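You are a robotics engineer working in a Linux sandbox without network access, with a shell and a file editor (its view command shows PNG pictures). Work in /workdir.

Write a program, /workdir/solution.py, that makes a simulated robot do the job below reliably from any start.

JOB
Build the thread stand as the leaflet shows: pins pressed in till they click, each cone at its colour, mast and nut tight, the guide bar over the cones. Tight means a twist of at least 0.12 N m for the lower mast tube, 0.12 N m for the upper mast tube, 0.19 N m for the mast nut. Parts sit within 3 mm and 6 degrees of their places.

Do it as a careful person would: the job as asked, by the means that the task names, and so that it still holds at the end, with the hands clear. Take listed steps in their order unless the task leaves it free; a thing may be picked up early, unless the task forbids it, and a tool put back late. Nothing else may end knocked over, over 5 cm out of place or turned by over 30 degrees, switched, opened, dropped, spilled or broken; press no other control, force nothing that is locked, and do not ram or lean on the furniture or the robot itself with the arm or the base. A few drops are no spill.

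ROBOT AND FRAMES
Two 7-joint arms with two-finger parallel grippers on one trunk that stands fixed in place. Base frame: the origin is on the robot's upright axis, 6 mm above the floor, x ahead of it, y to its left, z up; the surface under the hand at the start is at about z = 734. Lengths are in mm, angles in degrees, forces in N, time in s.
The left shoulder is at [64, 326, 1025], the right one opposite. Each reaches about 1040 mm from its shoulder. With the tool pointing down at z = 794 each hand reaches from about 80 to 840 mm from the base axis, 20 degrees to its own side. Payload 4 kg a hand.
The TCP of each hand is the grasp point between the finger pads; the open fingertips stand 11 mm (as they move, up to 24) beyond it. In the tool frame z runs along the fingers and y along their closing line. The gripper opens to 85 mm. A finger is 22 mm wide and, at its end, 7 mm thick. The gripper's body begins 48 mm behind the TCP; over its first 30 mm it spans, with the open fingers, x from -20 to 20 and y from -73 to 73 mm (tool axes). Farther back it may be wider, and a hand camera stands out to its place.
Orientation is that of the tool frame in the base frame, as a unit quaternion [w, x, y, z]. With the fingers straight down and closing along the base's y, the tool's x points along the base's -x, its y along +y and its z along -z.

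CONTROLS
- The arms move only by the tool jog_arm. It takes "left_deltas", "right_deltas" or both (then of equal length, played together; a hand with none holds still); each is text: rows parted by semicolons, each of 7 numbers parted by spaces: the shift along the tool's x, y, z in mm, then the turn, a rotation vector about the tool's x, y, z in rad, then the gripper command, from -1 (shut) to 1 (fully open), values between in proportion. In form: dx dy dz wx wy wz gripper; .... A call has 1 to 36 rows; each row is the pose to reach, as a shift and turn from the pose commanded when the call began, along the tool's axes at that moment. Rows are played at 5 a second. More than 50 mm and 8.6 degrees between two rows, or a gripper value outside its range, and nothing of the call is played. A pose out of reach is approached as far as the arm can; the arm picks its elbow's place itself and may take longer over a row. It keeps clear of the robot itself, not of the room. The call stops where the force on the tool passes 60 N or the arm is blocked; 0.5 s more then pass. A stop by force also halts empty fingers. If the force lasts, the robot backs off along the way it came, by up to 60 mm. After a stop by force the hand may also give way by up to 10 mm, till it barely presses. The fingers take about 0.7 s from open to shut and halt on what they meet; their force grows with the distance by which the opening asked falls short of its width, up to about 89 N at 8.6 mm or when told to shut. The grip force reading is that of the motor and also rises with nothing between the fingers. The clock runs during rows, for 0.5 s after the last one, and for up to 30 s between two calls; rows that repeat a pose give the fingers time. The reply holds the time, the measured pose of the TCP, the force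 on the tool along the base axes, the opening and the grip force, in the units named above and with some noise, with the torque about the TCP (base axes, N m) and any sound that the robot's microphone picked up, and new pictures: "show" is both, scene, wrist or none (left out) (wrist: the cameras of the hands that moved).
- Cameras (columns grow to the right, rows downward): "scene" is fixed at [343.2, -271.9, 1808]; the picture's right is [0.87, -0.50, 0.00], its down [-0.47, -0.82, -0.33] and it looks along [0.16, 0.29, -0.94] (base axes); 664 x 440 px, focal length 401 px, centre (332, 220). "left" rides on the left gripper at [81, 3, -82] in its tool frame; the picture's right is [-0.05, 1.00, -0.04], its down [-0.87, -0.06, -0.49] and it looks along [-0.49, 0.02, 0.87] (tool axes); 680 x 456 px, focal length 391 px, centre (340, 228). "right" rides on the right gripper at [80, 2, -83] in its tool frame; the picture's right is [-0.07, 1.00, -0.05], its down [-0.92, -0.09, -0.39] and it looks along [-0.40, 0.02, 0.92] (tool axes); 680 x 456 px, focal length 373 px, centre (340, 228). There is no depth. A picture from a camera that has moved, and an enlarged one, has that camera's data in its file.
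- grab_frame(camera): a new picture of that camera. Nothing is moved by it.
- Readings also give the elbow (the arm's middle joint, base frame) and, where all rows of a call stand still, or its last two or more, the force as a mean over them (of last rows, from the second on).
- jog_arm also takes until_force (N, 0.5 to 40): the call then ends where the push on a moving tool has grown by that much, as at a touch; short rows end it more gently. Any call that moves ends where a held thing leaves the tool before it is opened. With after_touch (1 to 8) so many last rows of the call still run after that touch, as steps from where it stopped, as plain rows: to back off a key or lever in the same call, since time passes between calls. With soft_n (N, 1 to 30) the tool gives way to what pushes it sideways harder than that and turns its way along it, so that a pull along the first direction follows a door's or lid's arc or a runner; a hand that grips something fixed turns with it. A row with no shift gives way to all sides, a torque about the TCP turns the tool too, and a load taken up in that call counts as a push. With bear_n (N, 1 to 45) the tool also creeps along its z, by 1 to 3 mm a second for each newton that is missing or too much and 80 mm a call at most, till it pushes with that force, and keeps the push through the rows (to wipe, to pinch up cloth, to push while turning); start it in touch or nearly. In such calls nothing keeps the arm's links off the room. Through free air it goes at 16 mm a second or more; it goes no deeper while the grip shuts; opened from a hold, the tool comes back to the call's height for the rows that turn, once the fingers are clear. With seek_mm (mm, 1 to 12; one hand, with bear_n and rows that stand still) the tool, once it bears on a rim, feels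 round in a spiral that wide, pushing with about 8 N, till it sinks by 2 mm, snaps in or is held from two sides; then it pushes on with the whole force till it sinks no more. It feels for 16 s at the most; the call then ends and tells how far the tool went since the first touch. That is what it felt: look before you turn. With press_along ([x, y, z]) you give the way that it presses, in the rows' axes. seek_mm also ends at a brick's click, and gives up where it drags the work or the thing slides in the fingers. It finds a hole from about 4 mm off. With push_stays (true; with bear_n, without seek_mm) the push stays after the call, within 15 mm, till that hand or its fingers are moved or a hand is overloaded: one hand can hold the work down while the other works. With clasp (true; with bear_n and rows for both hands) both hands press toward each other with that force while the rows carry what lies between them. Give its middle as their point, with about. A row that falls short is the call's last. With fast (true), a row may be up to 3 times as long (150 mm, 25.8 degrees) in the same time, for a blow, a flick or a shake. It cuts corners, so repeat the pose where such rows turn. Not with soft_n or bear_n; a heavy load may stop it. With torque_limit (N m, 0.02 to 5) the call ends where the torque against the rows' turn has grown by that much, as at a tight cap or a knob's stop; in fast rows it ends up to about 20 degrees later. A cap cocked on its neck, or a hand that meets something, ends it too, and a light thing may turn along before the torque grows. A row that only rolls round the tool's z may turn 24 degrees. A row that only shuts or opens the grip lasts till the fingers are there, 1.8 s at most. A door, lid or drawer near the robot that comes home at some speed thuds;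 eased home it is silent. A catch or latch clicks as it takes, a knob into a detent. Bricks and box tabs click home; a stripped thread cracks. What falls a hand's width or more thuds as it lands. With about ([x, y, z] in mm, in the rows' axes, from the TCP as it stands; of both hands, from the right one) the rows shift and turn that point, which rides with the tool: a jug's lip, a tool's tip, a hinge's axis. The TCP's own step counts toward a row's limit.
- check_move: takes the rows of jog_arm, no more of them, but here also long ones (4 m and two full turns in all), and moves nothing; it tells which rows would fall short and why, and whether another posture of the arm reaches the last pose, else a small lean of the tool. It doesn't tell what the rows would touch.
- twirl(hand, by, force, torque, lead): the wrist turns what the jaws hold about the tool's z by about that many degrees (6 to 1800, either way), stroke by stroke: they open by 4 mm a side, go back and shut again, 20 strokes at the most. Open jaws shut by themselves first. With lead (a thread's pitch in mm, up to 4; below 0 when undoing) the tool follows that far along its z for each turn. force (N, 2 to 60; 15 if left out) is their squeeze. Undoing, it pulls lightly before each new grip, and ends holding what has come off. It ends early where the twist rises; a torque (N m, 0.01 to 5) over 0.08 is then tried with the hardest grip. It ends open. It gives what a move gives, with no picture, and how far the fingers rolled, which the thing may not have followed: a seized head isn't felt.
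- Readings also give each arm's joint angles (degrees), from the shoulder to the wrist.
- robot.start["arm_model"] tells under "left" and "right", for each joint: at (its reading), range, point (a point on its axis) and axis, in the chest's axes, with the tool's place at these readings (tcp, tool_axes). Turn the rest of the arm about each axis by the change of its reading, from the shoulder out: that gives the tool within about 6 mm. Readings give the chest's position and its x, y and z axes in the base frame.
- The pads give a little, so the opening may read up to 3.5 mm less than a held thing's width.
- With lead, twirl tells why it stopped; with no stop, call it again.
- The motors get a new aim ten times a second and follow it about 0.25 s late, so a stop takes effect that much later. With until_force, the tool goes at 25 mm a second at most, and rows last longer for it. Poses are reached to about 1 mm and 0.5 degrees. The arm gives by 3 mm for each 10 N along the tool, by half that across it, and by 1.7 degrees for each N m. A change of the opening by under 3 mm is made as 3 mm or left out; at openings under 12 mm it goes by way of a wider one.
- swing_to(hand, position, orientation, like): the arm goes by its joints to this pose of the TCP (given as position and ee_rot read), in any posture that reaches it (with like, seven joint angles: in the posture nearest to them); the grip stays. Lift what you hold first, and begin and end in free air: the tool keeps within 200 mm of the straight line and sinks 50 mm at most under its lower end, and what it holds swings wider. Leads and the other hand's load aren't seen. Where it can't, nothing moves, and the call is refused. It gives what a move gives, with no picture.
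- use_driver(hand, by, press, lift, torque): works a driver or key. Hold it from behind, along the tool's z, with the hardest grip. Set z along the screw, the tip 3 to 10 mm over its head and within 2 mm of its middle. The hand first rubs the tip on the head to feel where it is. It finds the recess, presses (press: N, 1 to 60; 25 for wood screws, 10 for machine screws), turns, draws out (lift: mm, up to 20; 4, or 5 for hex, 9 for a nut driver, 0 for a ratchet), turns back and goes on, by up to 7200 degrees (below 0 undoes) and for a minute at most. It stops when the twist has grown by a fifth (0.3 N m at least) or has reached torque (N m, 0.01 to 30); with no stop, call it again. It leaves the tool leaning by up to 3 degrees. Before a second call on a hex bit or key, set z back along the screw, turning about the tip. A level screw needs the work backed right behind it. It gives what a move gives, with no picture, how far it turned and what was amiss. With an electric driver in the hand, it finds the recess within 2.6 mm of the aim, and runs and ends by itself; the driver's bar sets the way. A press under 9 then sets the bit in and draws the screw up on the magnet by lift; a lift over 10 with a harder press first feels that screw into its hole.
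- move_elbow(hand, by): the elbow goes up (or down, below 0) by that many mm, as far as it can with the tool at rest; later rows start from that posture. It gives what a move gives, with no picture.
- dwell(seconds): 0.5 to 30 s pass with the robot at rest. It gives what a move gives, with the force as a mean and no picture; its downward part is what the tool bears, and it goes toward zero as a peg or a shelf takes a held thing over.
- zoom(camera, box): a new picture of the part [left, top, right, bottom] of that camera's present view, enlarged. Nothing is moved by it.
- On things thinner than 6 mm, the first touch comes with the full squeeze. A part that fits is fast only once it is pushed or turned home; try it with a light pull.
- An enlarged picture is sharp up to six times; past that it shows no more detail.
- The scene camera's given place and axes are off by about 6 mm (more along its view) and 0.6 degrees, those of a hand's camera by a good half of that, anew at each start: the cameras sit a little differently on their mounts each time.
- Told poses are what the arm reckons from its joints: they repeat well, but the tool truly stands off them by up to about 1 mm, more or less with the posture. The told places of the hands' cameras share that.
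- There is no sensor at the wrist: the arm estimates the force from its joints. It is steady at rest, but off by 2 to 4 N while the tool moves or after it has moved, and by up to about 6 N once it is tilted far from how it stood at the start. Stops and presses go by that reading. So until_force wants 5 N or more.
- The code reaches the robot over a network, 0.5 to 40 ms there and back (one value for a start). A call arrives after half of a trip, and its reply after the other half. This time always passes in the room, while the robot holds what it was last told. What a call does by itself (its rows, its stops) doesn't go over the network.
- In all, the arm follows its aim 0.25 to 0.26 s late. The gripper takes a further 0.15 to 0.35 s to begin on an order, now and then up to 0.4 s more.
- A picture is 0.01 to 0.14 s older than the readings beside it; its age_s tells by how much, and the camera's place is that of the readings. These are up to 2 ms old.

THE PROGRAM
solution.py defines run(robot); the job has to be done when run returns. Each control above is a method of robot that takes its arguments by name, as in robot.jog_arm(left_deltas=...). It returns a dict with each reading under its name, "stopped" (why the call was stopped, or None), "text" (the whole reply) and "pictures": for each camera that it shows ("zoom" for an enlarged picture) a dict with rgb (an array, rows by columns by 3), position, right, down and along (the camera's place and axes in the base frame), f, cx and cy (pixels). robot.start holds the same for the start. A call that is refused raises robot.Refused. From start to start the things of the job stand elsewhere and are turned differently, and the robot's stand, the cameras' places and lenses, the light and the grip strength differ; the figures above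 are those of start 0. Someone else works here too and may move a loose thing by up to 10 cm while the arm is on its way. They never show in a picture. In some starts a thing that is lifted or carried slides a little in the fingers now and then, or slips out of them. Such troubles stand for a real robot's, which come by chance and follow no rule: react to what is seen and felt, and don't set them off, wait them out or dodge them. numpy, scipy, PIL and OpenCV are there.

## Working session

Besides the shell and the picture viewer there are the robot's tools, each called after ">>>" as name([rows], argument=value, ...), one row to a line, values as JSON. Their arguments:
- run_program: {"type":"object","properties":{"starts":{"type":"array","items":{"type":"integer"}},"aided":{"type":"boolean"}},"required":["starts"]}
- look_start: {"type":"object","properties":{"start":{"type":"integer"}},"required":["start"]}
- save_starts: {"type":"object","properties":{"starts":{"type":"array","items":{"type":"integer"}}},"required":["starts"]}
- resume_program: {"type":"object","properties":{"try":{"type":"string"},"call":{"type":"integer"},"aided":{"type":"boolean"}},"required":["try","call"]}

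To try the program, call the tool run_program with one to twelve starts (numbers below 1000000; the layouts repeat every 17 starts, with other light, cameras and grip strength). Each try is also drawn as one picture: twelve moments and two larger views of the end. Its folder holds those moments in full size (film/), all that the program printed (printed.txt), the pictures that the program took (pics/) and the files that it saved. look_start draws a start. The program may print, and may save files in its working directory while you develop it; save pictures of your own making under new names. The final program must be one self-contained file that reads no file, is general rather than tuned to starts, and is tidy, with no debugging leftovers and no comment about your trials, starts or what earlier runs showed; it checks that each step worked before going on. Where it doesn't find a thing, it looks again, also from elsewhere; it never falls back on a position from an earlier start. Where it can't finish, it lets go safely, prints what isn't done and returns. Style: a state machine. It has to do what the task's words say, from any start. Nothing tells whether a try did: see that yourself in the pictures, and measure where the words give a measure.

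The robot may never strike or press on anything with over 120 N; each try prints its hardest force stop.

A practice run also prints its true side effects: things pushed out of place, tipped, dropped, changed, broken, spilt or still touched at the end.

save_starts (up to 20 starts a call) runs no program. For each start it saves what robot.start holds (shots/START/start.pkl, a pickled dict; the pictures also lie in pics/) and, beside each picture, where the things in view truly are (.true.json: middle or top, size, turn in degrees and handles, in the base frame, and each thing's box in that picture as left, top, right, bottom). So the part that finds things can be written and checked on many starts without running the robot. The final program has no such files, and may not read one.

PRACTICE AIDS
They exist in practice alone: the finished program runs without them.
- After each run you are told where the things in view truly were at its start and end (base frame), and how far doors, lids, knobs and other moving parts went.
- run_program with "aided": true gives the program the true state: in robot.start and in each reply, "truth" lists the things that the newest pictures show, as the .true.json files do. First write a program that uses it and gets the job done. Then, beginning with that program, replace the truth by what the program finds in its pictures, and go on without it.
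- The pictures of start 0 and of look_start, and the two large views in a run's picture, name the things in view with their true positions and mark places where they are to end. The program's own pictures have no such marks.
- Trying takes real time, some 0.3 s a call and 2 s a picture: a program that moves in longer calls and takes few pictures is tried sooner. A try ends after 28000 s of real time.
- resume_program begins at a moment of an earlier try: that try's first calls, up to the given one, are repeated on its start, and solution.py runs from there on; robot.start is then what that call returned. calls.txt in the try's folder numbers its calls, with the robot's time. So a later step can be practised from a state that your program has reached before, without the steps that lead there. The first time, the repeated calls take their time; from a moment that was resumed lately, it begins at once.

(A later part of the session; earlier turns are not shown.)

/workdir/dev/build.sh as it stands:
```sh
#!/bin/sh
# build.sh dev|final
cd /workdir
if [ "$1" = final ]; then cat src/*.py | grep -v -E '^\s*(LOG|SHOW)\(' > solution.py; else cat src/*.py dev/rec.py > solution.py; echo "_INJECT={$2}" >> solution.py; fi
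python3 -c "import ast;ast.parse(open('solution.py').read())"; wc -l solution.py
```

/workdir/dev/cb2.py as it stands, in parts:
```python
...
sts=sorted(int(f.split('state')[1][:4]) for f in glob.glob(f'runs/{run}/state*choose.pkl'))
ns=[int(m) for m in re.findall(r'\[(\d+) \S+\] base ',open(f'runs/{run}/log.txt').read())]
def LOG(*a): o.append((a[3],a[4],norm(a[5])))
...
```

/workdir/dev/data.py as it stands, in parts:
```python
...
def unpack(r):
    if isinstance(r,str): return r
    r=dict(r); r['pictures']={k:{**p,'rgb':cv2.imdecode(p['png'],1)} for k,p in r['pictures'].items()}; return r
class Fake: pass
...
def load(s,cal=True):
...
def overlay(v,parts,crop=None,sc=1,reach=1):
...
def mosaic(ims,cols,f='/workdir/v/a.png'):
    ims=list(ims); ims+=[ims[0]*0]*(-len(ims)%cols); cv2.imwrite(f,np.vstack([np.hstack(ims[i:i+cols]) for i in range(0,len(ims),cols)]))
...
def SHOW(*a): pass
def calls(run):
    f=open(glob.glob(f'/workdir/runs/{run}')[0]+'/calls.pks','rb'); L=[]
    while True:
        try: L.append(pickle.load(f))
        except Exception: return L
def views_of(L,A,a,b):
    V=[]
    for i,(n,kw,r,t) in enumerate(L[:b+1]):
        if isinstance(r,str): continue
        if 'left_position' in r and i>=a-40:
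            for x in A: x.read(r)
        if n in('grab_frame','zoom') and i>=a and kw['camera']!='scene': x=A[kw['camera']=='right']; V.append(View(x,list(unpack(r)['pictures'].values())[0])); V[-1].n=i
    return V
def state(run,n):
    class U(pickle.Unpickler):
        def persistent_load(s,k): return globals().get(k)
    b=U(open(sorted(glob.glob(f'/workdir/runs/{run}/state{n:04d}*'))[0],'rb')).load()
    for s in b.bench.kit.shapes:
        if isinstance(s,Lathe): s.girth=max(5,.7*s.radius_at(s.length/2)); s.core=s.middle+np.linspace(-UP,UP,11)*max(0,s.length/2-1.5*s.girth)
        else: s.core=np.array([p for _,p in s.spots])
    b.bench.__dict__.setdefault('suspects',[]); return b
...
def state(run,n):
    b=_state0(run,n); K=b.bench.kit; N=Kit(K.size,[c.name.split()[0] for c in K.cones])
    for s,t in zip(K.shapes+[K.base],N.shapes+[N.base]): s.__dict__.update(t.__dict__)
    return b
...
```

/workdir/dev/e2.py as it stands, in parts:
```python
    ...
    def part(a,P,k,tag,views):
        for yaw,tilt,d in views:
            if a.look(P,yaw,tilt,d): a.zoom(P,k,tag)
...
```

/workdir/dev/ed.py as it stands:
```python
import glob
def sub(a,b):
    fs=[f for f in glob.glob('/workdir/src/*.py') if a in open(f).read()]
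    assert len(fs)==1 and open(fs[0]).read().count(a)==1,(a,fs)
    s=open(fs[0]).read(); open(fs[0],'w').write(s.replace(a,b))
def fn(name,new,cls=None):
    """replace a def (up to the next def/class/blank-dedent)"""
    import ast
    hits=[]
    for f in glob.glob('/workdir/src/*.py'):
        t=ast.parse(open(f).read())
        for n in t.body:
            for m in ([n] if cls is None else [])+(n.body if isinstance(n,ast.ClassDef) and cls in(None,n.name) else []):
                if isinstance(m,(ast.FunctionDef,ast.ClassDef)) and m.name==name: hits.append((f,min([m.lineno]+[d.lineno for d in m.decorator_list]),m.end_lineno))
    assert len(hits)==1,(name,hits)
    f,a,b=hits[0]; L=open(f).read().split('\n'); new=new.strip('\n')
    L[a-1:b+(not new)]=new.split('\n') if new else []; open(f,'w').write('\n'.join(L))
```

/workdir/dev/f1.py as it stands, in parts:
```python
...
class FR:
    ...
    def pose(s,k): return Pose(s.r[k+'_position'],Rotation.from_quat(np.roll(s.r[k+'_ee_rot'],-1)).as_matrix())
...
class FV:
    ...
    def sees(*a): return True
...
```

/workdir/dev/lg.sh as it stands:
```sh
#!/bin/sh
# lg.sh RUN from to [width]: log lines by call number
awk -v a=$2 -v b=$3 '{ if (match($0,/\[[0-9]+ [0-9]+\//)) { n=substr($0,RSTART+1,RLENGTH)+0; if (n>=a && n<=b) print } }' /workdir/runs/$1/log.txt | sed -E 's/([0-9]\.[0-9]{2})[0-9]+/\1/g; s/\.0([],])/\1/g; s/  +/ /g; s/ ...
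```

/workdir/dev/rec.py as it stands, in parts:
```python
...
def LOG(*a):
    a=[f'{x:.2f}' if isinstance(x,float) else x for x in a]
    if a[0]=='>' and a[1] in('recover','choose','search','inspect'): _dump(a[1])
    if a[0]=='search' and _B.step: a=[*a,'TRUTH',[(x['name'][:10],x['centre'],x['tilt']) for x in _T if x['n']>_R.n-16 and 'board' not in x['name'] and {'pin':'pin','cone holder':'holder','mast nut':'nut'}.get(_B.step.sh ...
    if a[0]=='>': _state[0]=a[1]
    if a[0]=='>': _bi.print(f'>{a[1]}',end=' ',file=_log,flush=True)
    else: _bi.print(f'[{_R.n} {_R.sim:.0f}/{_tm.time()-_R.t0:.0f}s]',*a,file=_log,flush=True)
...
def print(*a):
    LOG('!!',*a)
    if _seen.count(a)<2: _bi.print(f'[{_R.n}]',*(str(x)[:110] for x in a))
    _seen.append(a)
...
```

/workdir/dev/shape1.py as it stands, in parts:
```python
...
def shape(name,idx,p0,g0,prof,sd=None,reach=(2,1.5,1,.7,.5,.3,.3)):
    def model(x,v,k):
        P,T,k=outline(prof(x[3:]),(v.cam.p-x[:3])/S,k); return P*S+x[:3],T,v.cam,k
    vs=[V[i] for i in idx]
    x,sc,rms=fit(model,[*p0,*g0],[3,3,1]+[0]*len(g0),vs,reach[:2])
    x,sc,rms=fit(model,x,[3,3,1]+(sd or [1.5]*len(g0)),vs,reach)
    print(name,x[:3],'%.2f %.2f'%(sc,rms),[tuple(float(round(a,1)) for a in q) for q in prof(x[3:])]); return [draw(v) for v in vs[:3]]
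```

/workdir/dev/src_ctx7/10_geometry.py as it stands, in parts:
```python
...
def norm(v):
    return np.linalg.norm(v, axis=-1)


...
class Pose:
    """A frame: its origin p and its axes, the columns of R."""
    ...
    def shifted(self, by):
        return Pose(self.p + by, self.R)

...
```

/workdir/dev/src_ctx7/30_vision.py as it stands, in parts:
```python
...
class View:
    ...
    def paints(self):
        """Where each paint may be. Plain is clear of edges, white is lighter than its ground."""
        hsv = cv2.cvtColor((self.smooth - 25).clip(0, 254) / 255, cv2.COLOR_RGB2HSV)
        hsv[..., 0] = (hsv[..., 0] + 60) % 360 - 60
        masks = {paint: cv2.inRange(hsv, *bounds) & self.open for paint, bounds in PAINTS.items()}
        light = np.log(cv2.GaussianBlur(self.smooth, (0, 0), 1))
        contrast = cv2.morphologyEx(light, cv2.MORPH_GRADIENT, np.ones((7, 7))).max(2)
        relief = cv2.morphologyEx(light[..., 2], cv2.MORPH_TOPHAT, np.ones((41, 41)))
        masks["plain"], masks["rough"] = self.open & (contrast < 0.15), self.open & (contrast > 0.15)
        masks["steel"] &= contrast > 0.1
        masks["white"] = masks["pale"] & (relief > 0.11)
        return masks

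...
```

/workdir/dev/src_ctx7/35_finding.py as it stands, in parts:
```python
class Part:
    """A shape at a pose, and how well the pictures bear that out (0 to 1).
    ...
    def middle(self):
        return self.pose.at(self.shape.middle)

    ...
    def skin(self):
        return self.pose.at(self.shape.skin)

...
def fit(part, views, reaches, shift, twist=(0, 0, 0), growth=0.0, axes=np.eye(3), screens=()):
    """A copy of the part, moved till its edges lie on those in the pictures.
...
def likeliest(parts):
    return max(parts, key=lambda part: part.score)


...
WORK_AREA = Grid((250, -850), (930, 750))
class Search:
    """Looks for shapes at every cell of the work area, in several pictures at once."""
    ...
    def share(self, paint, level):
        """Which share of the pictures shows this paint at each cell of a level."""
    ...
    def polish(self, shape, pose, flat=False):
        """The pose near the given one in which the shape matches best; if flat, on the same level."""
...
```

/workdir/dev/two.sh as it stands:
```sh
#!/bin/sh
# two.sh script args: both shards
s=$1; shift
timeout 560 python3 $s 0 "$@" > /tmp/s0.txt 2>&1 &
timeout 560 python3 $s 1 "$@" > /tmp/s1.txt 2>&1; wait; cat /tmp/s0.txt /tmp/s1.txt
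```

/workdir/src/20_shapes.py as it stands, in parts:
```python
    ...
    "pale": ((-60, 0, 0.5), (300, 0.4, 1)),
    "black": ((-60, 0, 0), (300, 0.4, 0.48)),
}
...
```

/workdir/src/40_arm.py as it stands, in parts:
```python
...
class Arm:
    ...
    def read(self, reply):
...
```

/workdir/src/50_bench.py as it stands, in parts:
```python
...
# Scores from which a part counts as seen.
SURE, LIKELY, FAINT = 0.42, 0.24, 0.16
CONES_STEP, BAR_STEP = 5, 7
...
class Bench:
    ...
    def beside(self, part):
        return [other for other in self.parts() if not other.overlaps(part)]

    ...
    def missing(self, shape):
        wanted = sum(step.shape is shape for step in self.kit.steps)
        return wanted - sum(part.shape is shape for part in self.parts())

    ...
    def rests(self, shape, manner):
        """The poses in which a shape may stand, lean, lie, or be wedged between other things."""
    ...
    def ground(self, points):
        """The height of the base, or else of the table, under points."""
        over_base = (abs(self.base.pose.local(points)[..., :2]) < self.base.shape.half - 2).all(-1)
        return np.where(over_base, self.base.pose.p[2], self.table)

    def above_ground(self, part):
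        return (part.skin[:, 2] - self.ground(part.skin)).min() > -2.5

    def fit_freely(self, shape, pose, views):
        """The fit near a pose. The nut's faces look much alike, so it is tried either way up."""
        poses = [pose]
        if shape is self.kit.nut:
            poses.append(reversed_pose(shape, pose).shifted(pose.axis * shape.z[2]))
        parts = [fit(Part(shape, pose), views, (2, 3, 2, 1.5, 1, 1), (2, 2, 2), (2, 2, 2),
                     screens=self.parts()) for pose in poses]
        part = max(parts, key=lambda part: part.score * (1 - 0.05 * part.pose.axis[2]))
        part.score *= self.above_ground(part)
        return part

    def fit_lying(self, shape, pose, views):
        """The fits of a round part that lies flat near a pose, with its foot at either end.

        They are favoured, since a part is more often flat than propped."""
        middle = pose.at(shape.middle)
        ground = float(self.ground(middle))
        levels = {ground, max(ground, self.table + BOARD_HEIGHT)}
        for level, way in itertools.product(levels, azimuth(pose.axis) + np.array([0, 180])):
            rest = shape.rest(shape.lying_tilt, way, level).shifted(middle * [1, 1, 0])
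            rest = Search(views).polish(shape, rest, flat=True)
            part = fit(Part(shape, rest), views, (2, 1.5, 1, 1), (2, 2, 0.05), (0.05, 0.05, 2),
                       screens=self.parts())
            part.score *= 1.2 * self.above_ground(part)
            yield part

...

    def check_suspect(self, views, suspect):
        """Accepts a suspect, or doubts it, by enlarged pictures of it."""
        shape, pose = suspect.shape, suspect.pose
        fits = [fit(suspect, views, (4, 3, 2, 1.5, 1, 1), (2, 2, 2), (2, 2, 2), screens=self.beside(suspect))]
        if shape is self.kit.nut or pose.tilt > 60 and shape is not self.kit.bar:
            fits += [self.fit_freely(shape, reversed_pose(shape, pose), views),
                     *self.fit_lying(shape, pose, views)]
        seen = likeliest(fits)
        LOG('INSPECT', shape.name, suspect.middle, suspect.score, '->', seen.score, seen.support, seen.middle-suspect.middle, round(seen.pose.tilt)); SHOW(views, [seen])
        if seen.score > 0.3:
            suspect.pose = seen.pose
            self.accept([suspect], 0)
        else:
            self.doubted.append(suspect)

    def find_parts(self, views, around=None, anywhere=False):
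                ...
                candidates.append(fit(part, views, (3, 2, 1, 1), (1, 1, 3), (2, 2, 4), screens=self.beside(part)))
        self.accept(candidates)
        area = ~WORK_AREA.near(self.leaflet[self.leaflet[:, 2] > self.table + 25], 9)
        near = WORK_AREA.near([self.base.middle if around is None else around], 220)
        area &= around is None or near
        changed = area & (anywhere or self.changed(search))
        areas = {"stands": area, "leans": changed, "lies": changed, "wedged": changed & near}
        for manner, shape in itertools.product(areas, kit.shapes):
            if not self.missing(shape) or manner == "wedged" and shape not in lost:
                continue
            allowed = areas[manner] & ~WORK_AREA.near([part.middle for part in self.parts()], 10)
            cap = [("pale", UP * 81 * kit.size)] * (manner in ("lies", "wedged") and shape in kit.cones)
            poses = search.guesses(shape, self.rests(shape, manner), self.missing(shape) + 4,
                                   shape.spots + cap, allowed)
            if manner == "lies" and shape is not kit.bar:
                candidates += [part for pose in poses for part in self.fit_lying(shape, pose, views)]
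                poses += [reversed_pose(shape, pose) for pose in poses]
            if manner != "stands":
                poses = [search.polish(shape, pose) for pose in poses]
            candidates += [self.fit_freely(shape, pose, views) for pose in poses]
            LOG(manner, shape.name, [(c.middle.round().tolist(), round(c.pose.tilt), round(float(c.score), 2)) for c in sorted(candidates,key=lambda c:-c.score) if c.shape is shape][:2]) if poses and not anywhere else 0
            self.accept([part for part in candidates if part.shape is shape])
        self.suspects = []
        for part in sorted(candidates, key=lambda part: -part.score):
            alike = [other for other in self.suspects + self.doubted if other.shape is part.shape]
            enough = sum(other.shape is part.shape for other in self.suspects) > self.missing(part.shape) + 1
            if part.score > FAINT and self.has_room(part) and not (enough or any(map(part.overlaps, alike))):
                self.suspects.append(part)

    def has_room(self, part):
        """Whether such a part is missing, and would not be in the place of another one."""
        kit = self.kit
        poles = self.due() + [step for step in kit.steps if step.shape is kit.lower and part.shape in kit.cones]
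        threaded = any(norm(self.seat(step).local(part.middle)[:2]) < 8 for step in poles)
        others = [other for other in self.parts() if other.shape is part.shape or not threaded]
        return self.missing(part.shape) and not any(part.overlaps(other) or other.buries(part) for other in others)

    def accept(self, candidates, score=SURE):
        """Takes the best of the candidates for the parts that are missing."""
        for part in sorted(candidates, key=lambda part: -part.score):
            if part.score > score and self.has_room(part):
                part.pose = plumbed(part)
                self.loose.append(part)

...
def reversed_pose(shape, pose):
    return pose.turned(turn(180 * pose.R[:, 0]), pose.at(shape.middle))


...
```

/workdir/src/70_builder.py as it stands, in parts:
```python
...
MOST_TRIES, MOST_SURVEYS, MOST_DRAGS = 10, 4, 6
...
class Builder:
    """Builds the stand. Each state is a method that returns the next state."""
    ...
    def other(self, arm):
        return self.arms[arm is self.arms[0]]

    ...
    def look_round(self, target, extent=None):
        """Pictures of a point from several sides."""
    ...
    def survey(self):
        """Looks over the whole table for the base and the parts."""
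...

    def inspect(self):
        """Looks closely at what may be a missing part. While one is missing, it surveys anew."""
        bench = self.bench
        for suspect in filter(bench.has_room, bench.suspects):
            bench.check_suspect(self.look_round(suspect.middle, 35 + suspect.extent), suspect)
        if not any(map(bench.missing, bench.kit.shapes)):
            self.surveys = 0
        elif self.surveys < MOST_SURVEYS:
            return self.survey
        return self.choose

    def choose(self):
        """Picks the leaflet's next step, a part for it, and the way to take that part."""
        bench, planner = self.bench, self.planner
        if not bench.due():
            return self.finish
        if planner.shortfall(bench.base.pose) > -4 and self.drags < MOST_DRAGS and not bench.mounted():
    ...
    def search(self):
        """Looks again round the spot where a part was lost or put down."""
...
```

```bash
cd /workdir; dev/lg.sh 026_start199 1 147 900; cat dev/fb0.py dev/fb.py; cat dev/cv.py
```

```text
>begin >survey #75 size 0.98 table 741.60 [582.8 157.3 758.6] 0.31 22 [('red cone', [684, -150, 792], 0.49, 0), ('yellow cone', [485, -150, 792], 0.56, 0), ('green cone', [657, -306, 783], 0.47, 0), ('upper mast tube', [574, -56, 810], 0.49, 0), ('cone holder', [427, 316, 757], 0.6, 0), ('cone holder', [526, 384, 766], 0.56, 0), ('cone holder', [495, 522, 766], 0.54, 0), ('guide bar', [658, 480, 756], 0.64, 5), ('mast nut', [531, -69, 757], 0.73, 0), ('blue cone', [512, -364, 763], 0.54, 95)]
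>inspect #89 INSPECT lower mast tube [671.4 -53.1 802.7] 0.42 -> 0.59 0.63 [ 0.2 0.5 -0. ] 0
#103 INSPECT pin [548.8 463.2 790.5] 0.39 -> 0.68 0.76 [ 0.1 0.1 -0.1] 0
#115 INSPECT pin [531.1 424. 788.8] 0.38 -> 0.70 0.76 [ 0.1 -0.1 -0.2] 0
#127 INSPECT pin [540.6 538.6 790.6] 0.36 -> 0.67 0.75 [ 0.1 0.2 -0.3] 0
#127 INSPECT pin [930.3 604.9 747.4] 0.36 -> 0.00 0.00 [0. 0. 0.] 93
#127 INSPECT pin [920.7 580.5 756.1] 0.32 -> 0.00 0.00 [0. 0. 0.] 93
#139 INSPECT pin [544.8 500.9 790.6] 0.32 -> 0.67 0.75 [-0.2 0.3 0.1] 0
#147 INSPECT cone holder [821.2 0.9 767.5] 0.32 -> 0.47 0.36 [13.6 3.1 -3.9] 110
>choose >approach #147 PLAN pin left 1.11 [530. 422. 820.] lean 9.00 urg 0 None
# collects finder cases (search states with truth) from aided runs into dev/cases/
exec(open('/workdir/dev/data.py').read())
os.makedirs('/workdir/dev/cases',exist_ok=True)
KEY={'pin':'spool pin','cone holder':'holder','mast nut':'nut','guide bar':'guide bar'}
for pat in sys.argv[1:]:
  for d in sorted(glob.glob('/workdir/runs/'+pat)):
    run=d.split('/')[-1]; L=calls(run); S=sorted((int(f[-30:].split('state')[1][:4]),f) for f in glob.glob(d+'/state*.pkl')); last=[]
    for n,f in S:
        if 'search' not in f: continue
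        m=min([k for k,_ in S if k>n]+[len(L)-1]); idx=[i for i in range(n+1,min(m,n+30)+1) if L[i][0]=='grab_frame'][:4]
        if len(idx)<3: continue
        b=state(run,n)
        if not b.step: continue
        sh=b.step.shape; key=KEY.get(sh.name,sh.name.split()[0]+(' th' if b.step.number==5 else ' mast'))
        T={tuple(x['centre']):x for i in idx for x in L[i][2].get('truth') or [] if key in x['name'] and 'board' not in x['name'] and norm(np.subtract(x['centre'],b.spot)[:2])<190}
        T=[x for x in T.values() if x['tilt']>25 or all(norm(p.middle-x['centre'])>(30 if sh is b.bench.kit.bar else 8) for p in b.bench.parts())]
        T=[x for x in T if sum(y==x['centre'] for y in last)<2]
        if not T: continue
        x=min(T,key=lambda x:norm(np.subtract(x['centre'],b.spot)[:2])); last.append(x['centre'])
        sub=[(a,kw,r if i in idx or isinstance(r,str) else {**r,'pictures':{}},t) for i,(a,kw,r,t) in enumerate(L) if n-8<=i<=idx[-1] and (i in idx or a not in('grab_frame','zoom'))]
        pickle.dump((run,n,sub,x),open(f'/workdir/dev/cases/{run[:3]}_{run[9:]}_{n:04d}.pkl','wb')); print(run,n,x['name'],x['centre'],x['tilt'])
# finder benchmark: fb.py shard [patterns]
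exec(open('/workdir/dev/data.py').read())
def LOG(*a): pass
def fcase(f):
    run,n,sub,x=pickle.load(open(f,'rb')); b=state(run,n); V=views_of(sub,b.arms,0,len(sub))
    B=b.bench; B.__dict__.setdefault('suspects',[]); B.doubted=[]
    B.loose=[p for p in B.loose if not(p.shape is b.step.shape and (p.pose.tilt>25 or norm(p.middle-x['centre'])<9))]
    return b,B,V,x
if 'fb' in sys.argv[0]:
  for f in sorted(sum([glob.glob(f'/workdir/dev/cases/*{p}*') for p in sys.argv[2:] or ['']],[]))[int(sys.argv[1])::2]:
    b,B,V,x=fcase(f); t=time.time(); sh=b.step.shape
    B.check_parts(V,[p for p in B.loose if norm(p.middle[:2]-b.spot[:2])<110]); old=list(B.loose); C=[]; acc=B.accept
    B.accept=lambda c,*a:(C.extend(c),acc(c,*a))
    B.find_parts(V,around=b.spot[:2]); C=[p for p in B.loose if p not in old]+B.suspects if 'suspects' in Bench().__dict__ else sorted(C,key=lambda p:-p.score)
    C=[p for p in C if p.shape is sh]; near=lambda p:norm((p.middle-x['centre'])[:2])<(40 if sh is B.kit.bar else 25)
    g=[p for p in C if near(p)]; o=[p for p in C if not near(p)]
    print(f[19:-4],sh.name[:9],(f'rank {C.index(g[0])} {g[0].score:.2f} err {(g[0].middle-x["centre"]).round().astype(int)} {g[0].pose.tilt-x["tilt"]:.0f}' if g else 'MISSED'),'| other',[(round(float(p.score),2),*p.middle.round().astype(int).tolist()) for p in o[:1]],len(o),'%.0fs'%(time.time()-t),flush=True)
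# cv.py px "RUN a b x y z half" ... : crops round a point from the views between calls a and b (max 4 each)
exec(open('/workdir/dev/data.py').read())
ims=[]; px=int(sys.argv[1])
for arg in sys.argv[2:]:
    run,*r=arg.split(); a,b,x,y,z,h=map(int,r); L=calls(run)
    n=max(k for k in (int(f.split('state')[1][:4]) for f in glob.glob(f'/workdir/runs/{run}/state*')) if k<=b); S=state(run,n)
    I=[overlay(v,[],(np.array([x,y,z],float),h),px) for v in views_of(L,S.arms,a,b)][:4]; ims+=I+[I[0]*0]*(4-len(I))
mosaic(ims,4 if px>200 else 8)
```

```bash
cd /workdir; cat > dev/sv.py <<'E'
exec(open('/workdir/dev/data.py').read())
run='026_start199'; L=calls(run); b=state(run,75); B=b.bench; V=views_of(L,b.arms,0,75)
print([(p.shape.name,p.middle.round(),round(p.score,2),round(p.pose.tilt)) for p in B.suspects])
T=np.array([547,576,766.]); p=Part(B.kit.holder,Pose(T-B.kit.holder.middle)); W=[v for v in V if v.sees(p)]
f=B.fit_freely(B.kit.holder,p.pose,V); print(len(W),f.score,f.support,f.middle,f.pose.tilt)
print([round(fit(p,[v],(1,1),(.3,.3,.3)).score,2) for v in W])
S=Search(V); print([WORK_AREA.read(S.share('black',z),T) for z in (760,764,768,772)])
q=[s for s in B.suspects if s.shape is B.kit.holder]
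print(cKDTree(B.leaflet).query([s.middle for s in q]))
ims=[overlay(v,[f],(T,40),220) for v in W][:6]; ims+=[ims[0]*0]*(6-len(ims))
ims+=[overlay(v,q[:1],(q[0].middle,50),220) for v in views_of(L,b.arms,140,147)]
mosaic(ims,6)
E
timeout 300 python3 dev/sv.py
```

```text
[('lower mast tube', array([671., -53., 803.]), np.float64(0.42), 0), ('pin', array([549., 463., 791.]), np.float64(0.39), 0), ('pin', array([531., 424., 789.]), np.float64(0.38), 0), ('pin', array([541., 539., 791.]), np.float64(0.36), 0), ('pin', array([930., 605., 747.]), np.float64(0.36), 93), ('pin', array([921., 581., 756.]), np.float64(0.32), 93), ('pin', array([545., 501., 791.]), np.float64(0.32), 0), ('cone holder', array([821.,   1., 768.]), np.float64(0.32), 140), ('cone holder', array([539., 573., 764.]), np.float64(0.29), 110), ('lower mast tube', array([294., 694., 750.]), np.float64(0.25), 93), ('lower mast tube', array([306., 669., 750.]), np.float64(0.25), 93), ('cone holder', array([ 859., -354.,  763.]), np.float64(0.18), 25)]
5 0.45418305776562834 0.5530402330237497 [546.89 576.28 765.61] 0.5165236088761719
[np.float64(0.62), np.float64(0.49), np.float64(0.58), np.float64(0.45), np.float64(0.22)]
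[np.float32(0.4), np.float32(0.4), np.float32(0.4), np.float32(0.4)]
(array([  8.04, 271.33, 300.89]), array([ 153, 1170,    3]))
```

View /workdir/v/a.png

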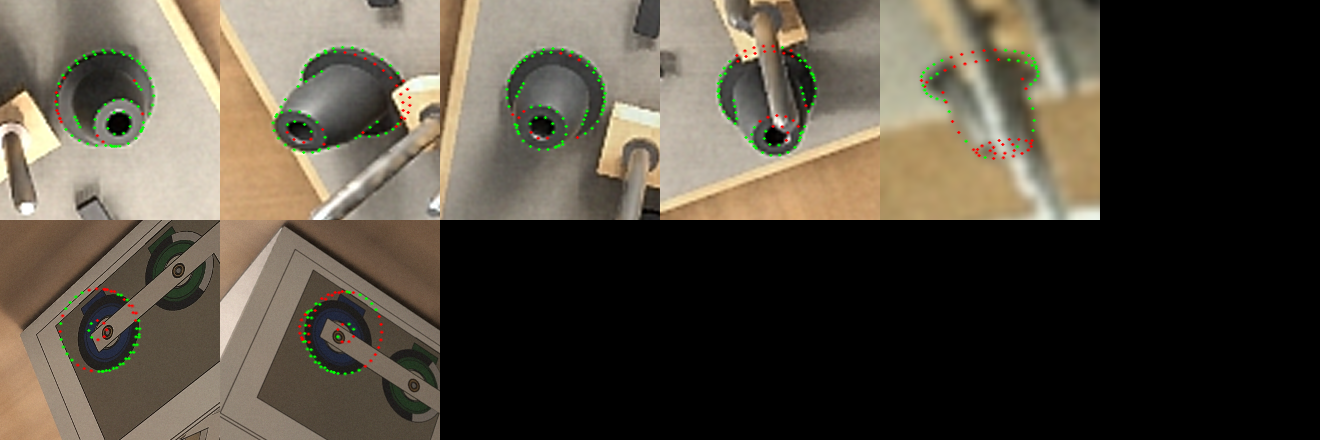

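```bash
cd /workdir; cat > /tmp/e.py <<'E'
exec(open('dev/ed.py').read())
sub('"black": ((-60, 0, 0), (300, 0.4, 0.48))','"black": ((-60, 0, 0), (300, 0.4, 0.52))')
sub('''        masks["steel"] &= contrast > 0.1
''','''        masks["steel"] &= contrast > 0.1
        masks["black"] = cv2.morphologyEx(masks["black"], cv2.MORPH_CLOSE, np.ones((15, 15))) & self.open
''')
fn('above_ground','''
    def possible(self, part):
        """Whether a part is neither sunk into its ground nor a drawing on the leaflet."""
        return ((part.skin[:, 2] - self.ground(part.skin)).min() > -2.5
                and (norm(self.leaflet - part.middle) > 5 + part.shape.girth).all())
''','Bench')
sub('part.score *= self.above_ground(part)','part.score *= self.possible(part)')
sub('1.2 * self.above_ground(part)','1.2 * self.possible(part)')
fn('check_suspect','''
    def examine(self, views, suspect):
        """The best fit of a suspect in enlarged pictures of it: as it is, reversed or standing."""
        shape, pose = suspect.shape, suspect.pose
        fits = [fit(suspect, views, (4, 3, 2, 1.5, 1, 1), (2, 2, 2), (2, 2, 2), screens=self.beside(suspect))]
        fits[0].score *= self.possible(fits[0])
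        if shape is self.kit.nut or pose.tilt > 60 and shape is not self.kit.bar:
            standing = [Search(views).polish(shape, rest.shifted(suspect.middle * [1, 1, 0]))
                        for rest in self.rests(shape, "stands") if not shape.slim]
            fits += [self.fit_freely(shape, other, views) for other in (reversed_pose(shape, pose), *standing)]
            fits += self.fit_lying(shape, pose, views)
        LOG('INSPECT', shape.name, suspect.middle, suspect.score, '->', likeliest(fits).score, likeliest(fits).middle-suspect.middle, round(likeliest(fits).pose.tilt), len(views)); SHOW(views, [likeliest(fits)])
        return likeliest(fits)
''','Bench')
fn('inspect','''
    def inspect(self):
        """Looks closely at what may be a missing part. While one is missing, it surveys anew."""
        bench, seen = self.bench, []
        for suspect in filter(bench.has_room, bench.suspects):
            seen.append(bench.examine(self.look_round(suspect.middle, 35 + suspect.extent), suspect))
            bench.accept(seen, CLEAR)
            if seen[-1].score <= FAIR:
                bench.doubted.append(suspect)
        bench.accept(seen, FAIR)
        if not any(map(bench.missing, bench.kit.shapes)):
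            self.surveys = 0
        elif self.surveys < MOST_SURVEYS:
            return self.survey
        return self.choose
''','Builder')
sub('SURE, LIKELY, FAINT = 0.42, 0.24, 0.16','CLEAR, SURE, FAIR, LIKELY, FAINT = 0.55, 0.42, 0.3, 0.24, 0.16')
E
python3 /tmp/e.py; grep -n "part.score" src/*.py | grep -v LOG | cut -c1-150
```

```text
src/35_finding.py:93:        part.support, part.score = shares[0], np.sqrt(shares.prod())
src/35_finding.py:100:    return max(parts, key=lambda part: part.score)
src/50_bench.py:182:        part = max(parts, key=lambda part: part.score * (1 - 0.05 * part.pose.axis[2]))
src/50_bench.py:183:        part.score *= self.possible(part)
src/50_bench.py:198:            part.score *= 1.2 * self.possible(part)
src/50_bench.py:235:            if seen.score < 0.6 * part.score:
src/50_bench.py:285:        for part in sorted(candidates, key=lambda part: -part.score):
src/50_bench.py:288:            if part.score > FAINT and self.has_room(part) and not (enough or any(map(part.overlaps, alike))):
src/50_bench.py:301:        for part in sorted(candidates, key=lambda part: -part.score):
src/50_bench.py:302:            if part.score > score and self.has_room(part):
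src/70_builder.py:152:        if part.score < 0.28:
src/70_builder.py:506:        if part.score < 0.2 or not bench.on_seat(part, step):
```

```bash
cd /workdir; cat > /tmp/e.py <<'E'
exec(open('dev/ed.py').read())
fn('inspect','''
    def inspect(self):
        """Looks closely at what may be a missing part. While one is missing, it surveys anew."""
        bench, scores = self.bench, {}
        for suspect in filter(bench.has_room, bench.suspects):
            seen = bench.examine(self.look_round(suspect.middle, 35 + suspect.extent), suspect)
            if seen.score > FAIR:
                suspect.pose, scores[suspect] = seen.pose, seen.score
            else:
                bench.doubted.append(suspect)
            if seen.score > CLEAR:
                bench.accept([suspect], 0)
        for suspect in sorted(scores, key=scores.get, reverse=True):
            bench.accept([suspect], 0)
        if not any(map(bench.missing, bench.kit.shapes)):
            self.surveys = 0
        elif self.surveys < MOST_SURVEYS:
            return self.survey
        return self.choose
''','Builder')
E
python3 /tmp/e.py; cat > dev/sv2.py <<'E'
# replays the first survey of logged runs: sv2.py shard glob...
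exec(open('/workdir/dev/data.py').read())
def LOG(*a): pass
for d in sorted(sum([glob.glob('runs/'+g) for g in sys.argv[2:]],[]))[int(sys.argv[1])::2]:
    f=open(d+'/calls.pks','rb'); n=int(re.search(r'\[(\d+) \S+\] size',open(d+'/log.txt').read())[1]); L=[pickle.load(f) for _ in range(n+1)]
    rb=Fake(); rb.start=unpack(L[0][2]); b=Builder(rb); V=views_of(L,b.arms,0,n); b.look_all_over=lambda:V; b.surveys=1; t=time.time(); b.survey(); B=b.bench
    s=lambda P:' '.join(f"{p.shape.name.replace('cone h','h').replace('mast n','n')[:2]}{p.score*100:.0f}"+(f'/{p.pose.tilt:.0f}' if p.pose.tilt>6 else '') for p in P)
    print(d[5:],s(B.loose),'|',s(B.suspects),'%.0fs'%(time.time()-t),flush=True)
E
dev/two.sh dev/sv2.py '026*' '025*'
```

```text
025_start153 re46 ye48 gr47 bl46 up53 lo50 ho60 ho57 ho54 ho54 gu71 pi46 nu72 | pi42 pi42 pi37 pi27/93 pi21/93 191s
025_start161 re52 ye48 gr52 bl58 up56 lo48 ho63 ho62 ho57 ho56 gu69 nu76 | pi42 pi40 pi40 pi39 pi21/82 pi20/90 263s
025_start156 re51 ye54 gr47 bl49 up43 lo46 ho54 ho53 ho51 ho45 gu68 nu75 | pi37 pi36 pi36 pi36/93 pi33 pi28/86 215s
025_start162 re47 gr44 bl48 up52 lo48 ho59 ho58 ho56 ho49 gu64 pi45 pi42 nu76 | pi42 ye42 pi35 pi22/93 pi22/93 ye21 ye18/97 302s
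```

```bash
cd /workdir; cat > /tmp/e.py <<'E'
exec(open('dev/ed.py').read())
sub('''            if not self.missing(shape) or manner == "wedged" and shape not in lost:
                continue
''','''            rods = [part for part in self.shortlist(candidates, FAIR)
                    if part.shape is shape and shape.slim and part.pose.tilt < 5]
            if self.missing(shape) <= len(rods) * anywhere or manner == "wedged" and shape not in lost:
                continue
''')
sub('''        self.suspects = []
        for part in sorted(candidates, key=lambda part: -part.score):
            alike = [other for other in self.suspects + self.doubted if other.shape is part.shape]
            enough = sum(other.shape is part.shape for other in self.suspects) > self.missing(part.shape) + 1
            if part.score > FAINT and self.has_room(part) and not (enough or any(map(part.overlaps, alike))):
                self.suspects.append(part)
''','''        self.suspects = self.shortlist(candidates, FAINT)

    def shortlist(self, candidates, score):
        """The best few of the candidates for each missing part, without those that are doubted."""
        parts = []
        for part in sorted(candidates, key=lambda part: -part.score):
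            alike = [other for other in parts + self.doubted if other.shape is part.shape]
            enough = sum(other.shape is part.shape for other in parts) > self.missing(part.shape) + 1
            if part.score > score and self.has_room(part) and not (enough or any(map(part.overlaps, alike))):
                parts.append(part)
        return parts
''')
E
python3 /tmp/e.py; dev/two.sh dev/sv2.py '026*' '024*'
```

```text
024_start137 re53 ye45 gr49 bl48 up58 lo51 ho62 ho61 ho59 gu74 pi45 pi43 nu75 ho58/26 | pi42 pi41 56s
024_start149 re49 ye54 gr54 up60 lo52 ho63 ho62 ho60 gu61 pi48 pi47 pi46 nu80 ho59/18 bl52/94 | pi39 pi24 pi23 47s
026_start199 re49 ye56 gr47 up49 ho60 ho56 ho54 ho45 gu64 nu73 bl54/95 | lo42 pi40 pi37 pi33 pi32 pi26 pi25 36s
026_start204 re51 ye51 gr51 bl53 up55 lo54 ho58 ho57 ho54 ho53 gu67 pi43 nu73 | pi40 pi39 pi35 56s
024_start138 re49 ye56 bl53 up57 lo53 ho68 ho67 ho66 ho66 gu76 pi47 pi46 pi45 pi45 nu76 gr55/94 |  48s
024_start150 re43 ye43 gr45 bl45 up53 lo45 ho56 ho55 ho54 ho45 gu58 pi43 nu65 | pi40 pi37 pi29 pi28/93 pi21/93 202s
026_start202 re48 ye56 gr43 bl54 up60 lo52 ho61 ho59 ho58 ho58 gu73 pi44 pi43 nu80 | pi39 pi34 35s
026_start210 re44 ye51 gr47 bl51 up51 lo54 ho63 ho62 ho60 ho59 gu68 pi47 nu72 | pi42 pi39 pi38 29s
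```

```bash
cd /workdir; ls dev/cases | wc -l; (timeout 200 python3 dev/f1.py 0 28 28 | cut -c1-300) & timeout 200 python3 dev/f1.py 0 19 19 | cut -c1-300; wait; python3 - <<'E'
import pickle,glob
o=[]
for f in sorted(glob.glob('/workdir/dev/cases/*')):
    x=pickle.load(open(f,'rb'))[3]
    if 'holder' in x['name'] or 'nut' in x['name'] or '162_0484' in f: o.append(f.split('/')[-1][:-4])
open('/tmp/cases.txt','w').write(' '.join(o)); print(len(o))
E
timeout 520 dev/two.sh dev/fb.py $(cat /tmp/cases.txt) | cut -c1-130
```

```text
103
The thread stand is built.
28: ('drag', (65, array([-61.08,  22.23,   0.  ])), array([653.2 ,  75.62, 748.89])) piL1.6 piL0.9 piL0.7 piL0.7 loR2.2 loL0.8 hoL0.7 hoL1.3 hoL0.2 hoL1.1 blR1.4 grR0.7 yeR1.0 reR0.2 upR2.0 upL1.4 guL0.9 nuR2.7 nuL1.5 sim 543s real 17s
The thread stand is built.
19: piR2.1 piL2.5 piL1.8 piL1.7 loR0.4 hoR0.9 hoR1.4 hoR2.6 hoL1.5 blR0.5 grR4.9>ST grR0.2 yeR0.1 reR0.1 upR0.1 guL1.2>ST guR1.2 nuR0.2 sim 569s real 26s
16
022_124_0491 cone hold rank 0 0.72 err [0 0 0] 0 | other [] 0 1s
022_124_0553 cone hold rank 0 0.66 err [ 0 -1  1] 2 | other [] 0 5s
024_137_0672 mast nut rank 0 0.63 err [0 1 0] -0 | other [] 0 1s
024_137_0722 mast nut rank 0 0.68 err [-1  0  1] 0 | other [] 0 1s
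025_153_0444 cone hold rank 0 0.63 err [ 1  0 -2] 0 | other [] 0 1s
025_156_0417 cone hold rank 0 0.57 err [ 0  0 -1] -3 | other [] 0 1s
025_162_0359 cone hold rank 0 0.72 err [0 0 1] 0 | other [] 0 1s
025_162_0445 cone hold rank 0 0.72 err [0 0 0] 0 | other [] 0 1s
022_124_0527 cone hold rank 0 0.69 err [ 0 -2  1] 2 | other [] 0 5s
022_124_0565 cone hold rank 0 0.78 err [ 0 -1  1] 2 | other [] 0 5s
024_137_0696 mast nut rank 0 0.65 err [0 1 0] 0 | other [] 0 12s
025_153_0392 cone hold rank 0 0.76 err [0 0 0] 0 | other [] 0 1s
025_153_0899 mast nut rank 0 0.72 err [ 1  0 -1] 0 | other [] 0 1s
025_156_0440 cone hold rank 0 0.60 err [0 1 0] 0 | other [] 0 1s
025_162_0414 cone hold rank 0 0.58 err [-1  0  1] 0 | other [] 0 0s
025_162_0484 blue cone rank 0 0.70 err [0 1 1] -0 | other [] 0 1s
```

```bash
cd /workdir; dev/build.sh dev
```

```text
2198 solution.py
```

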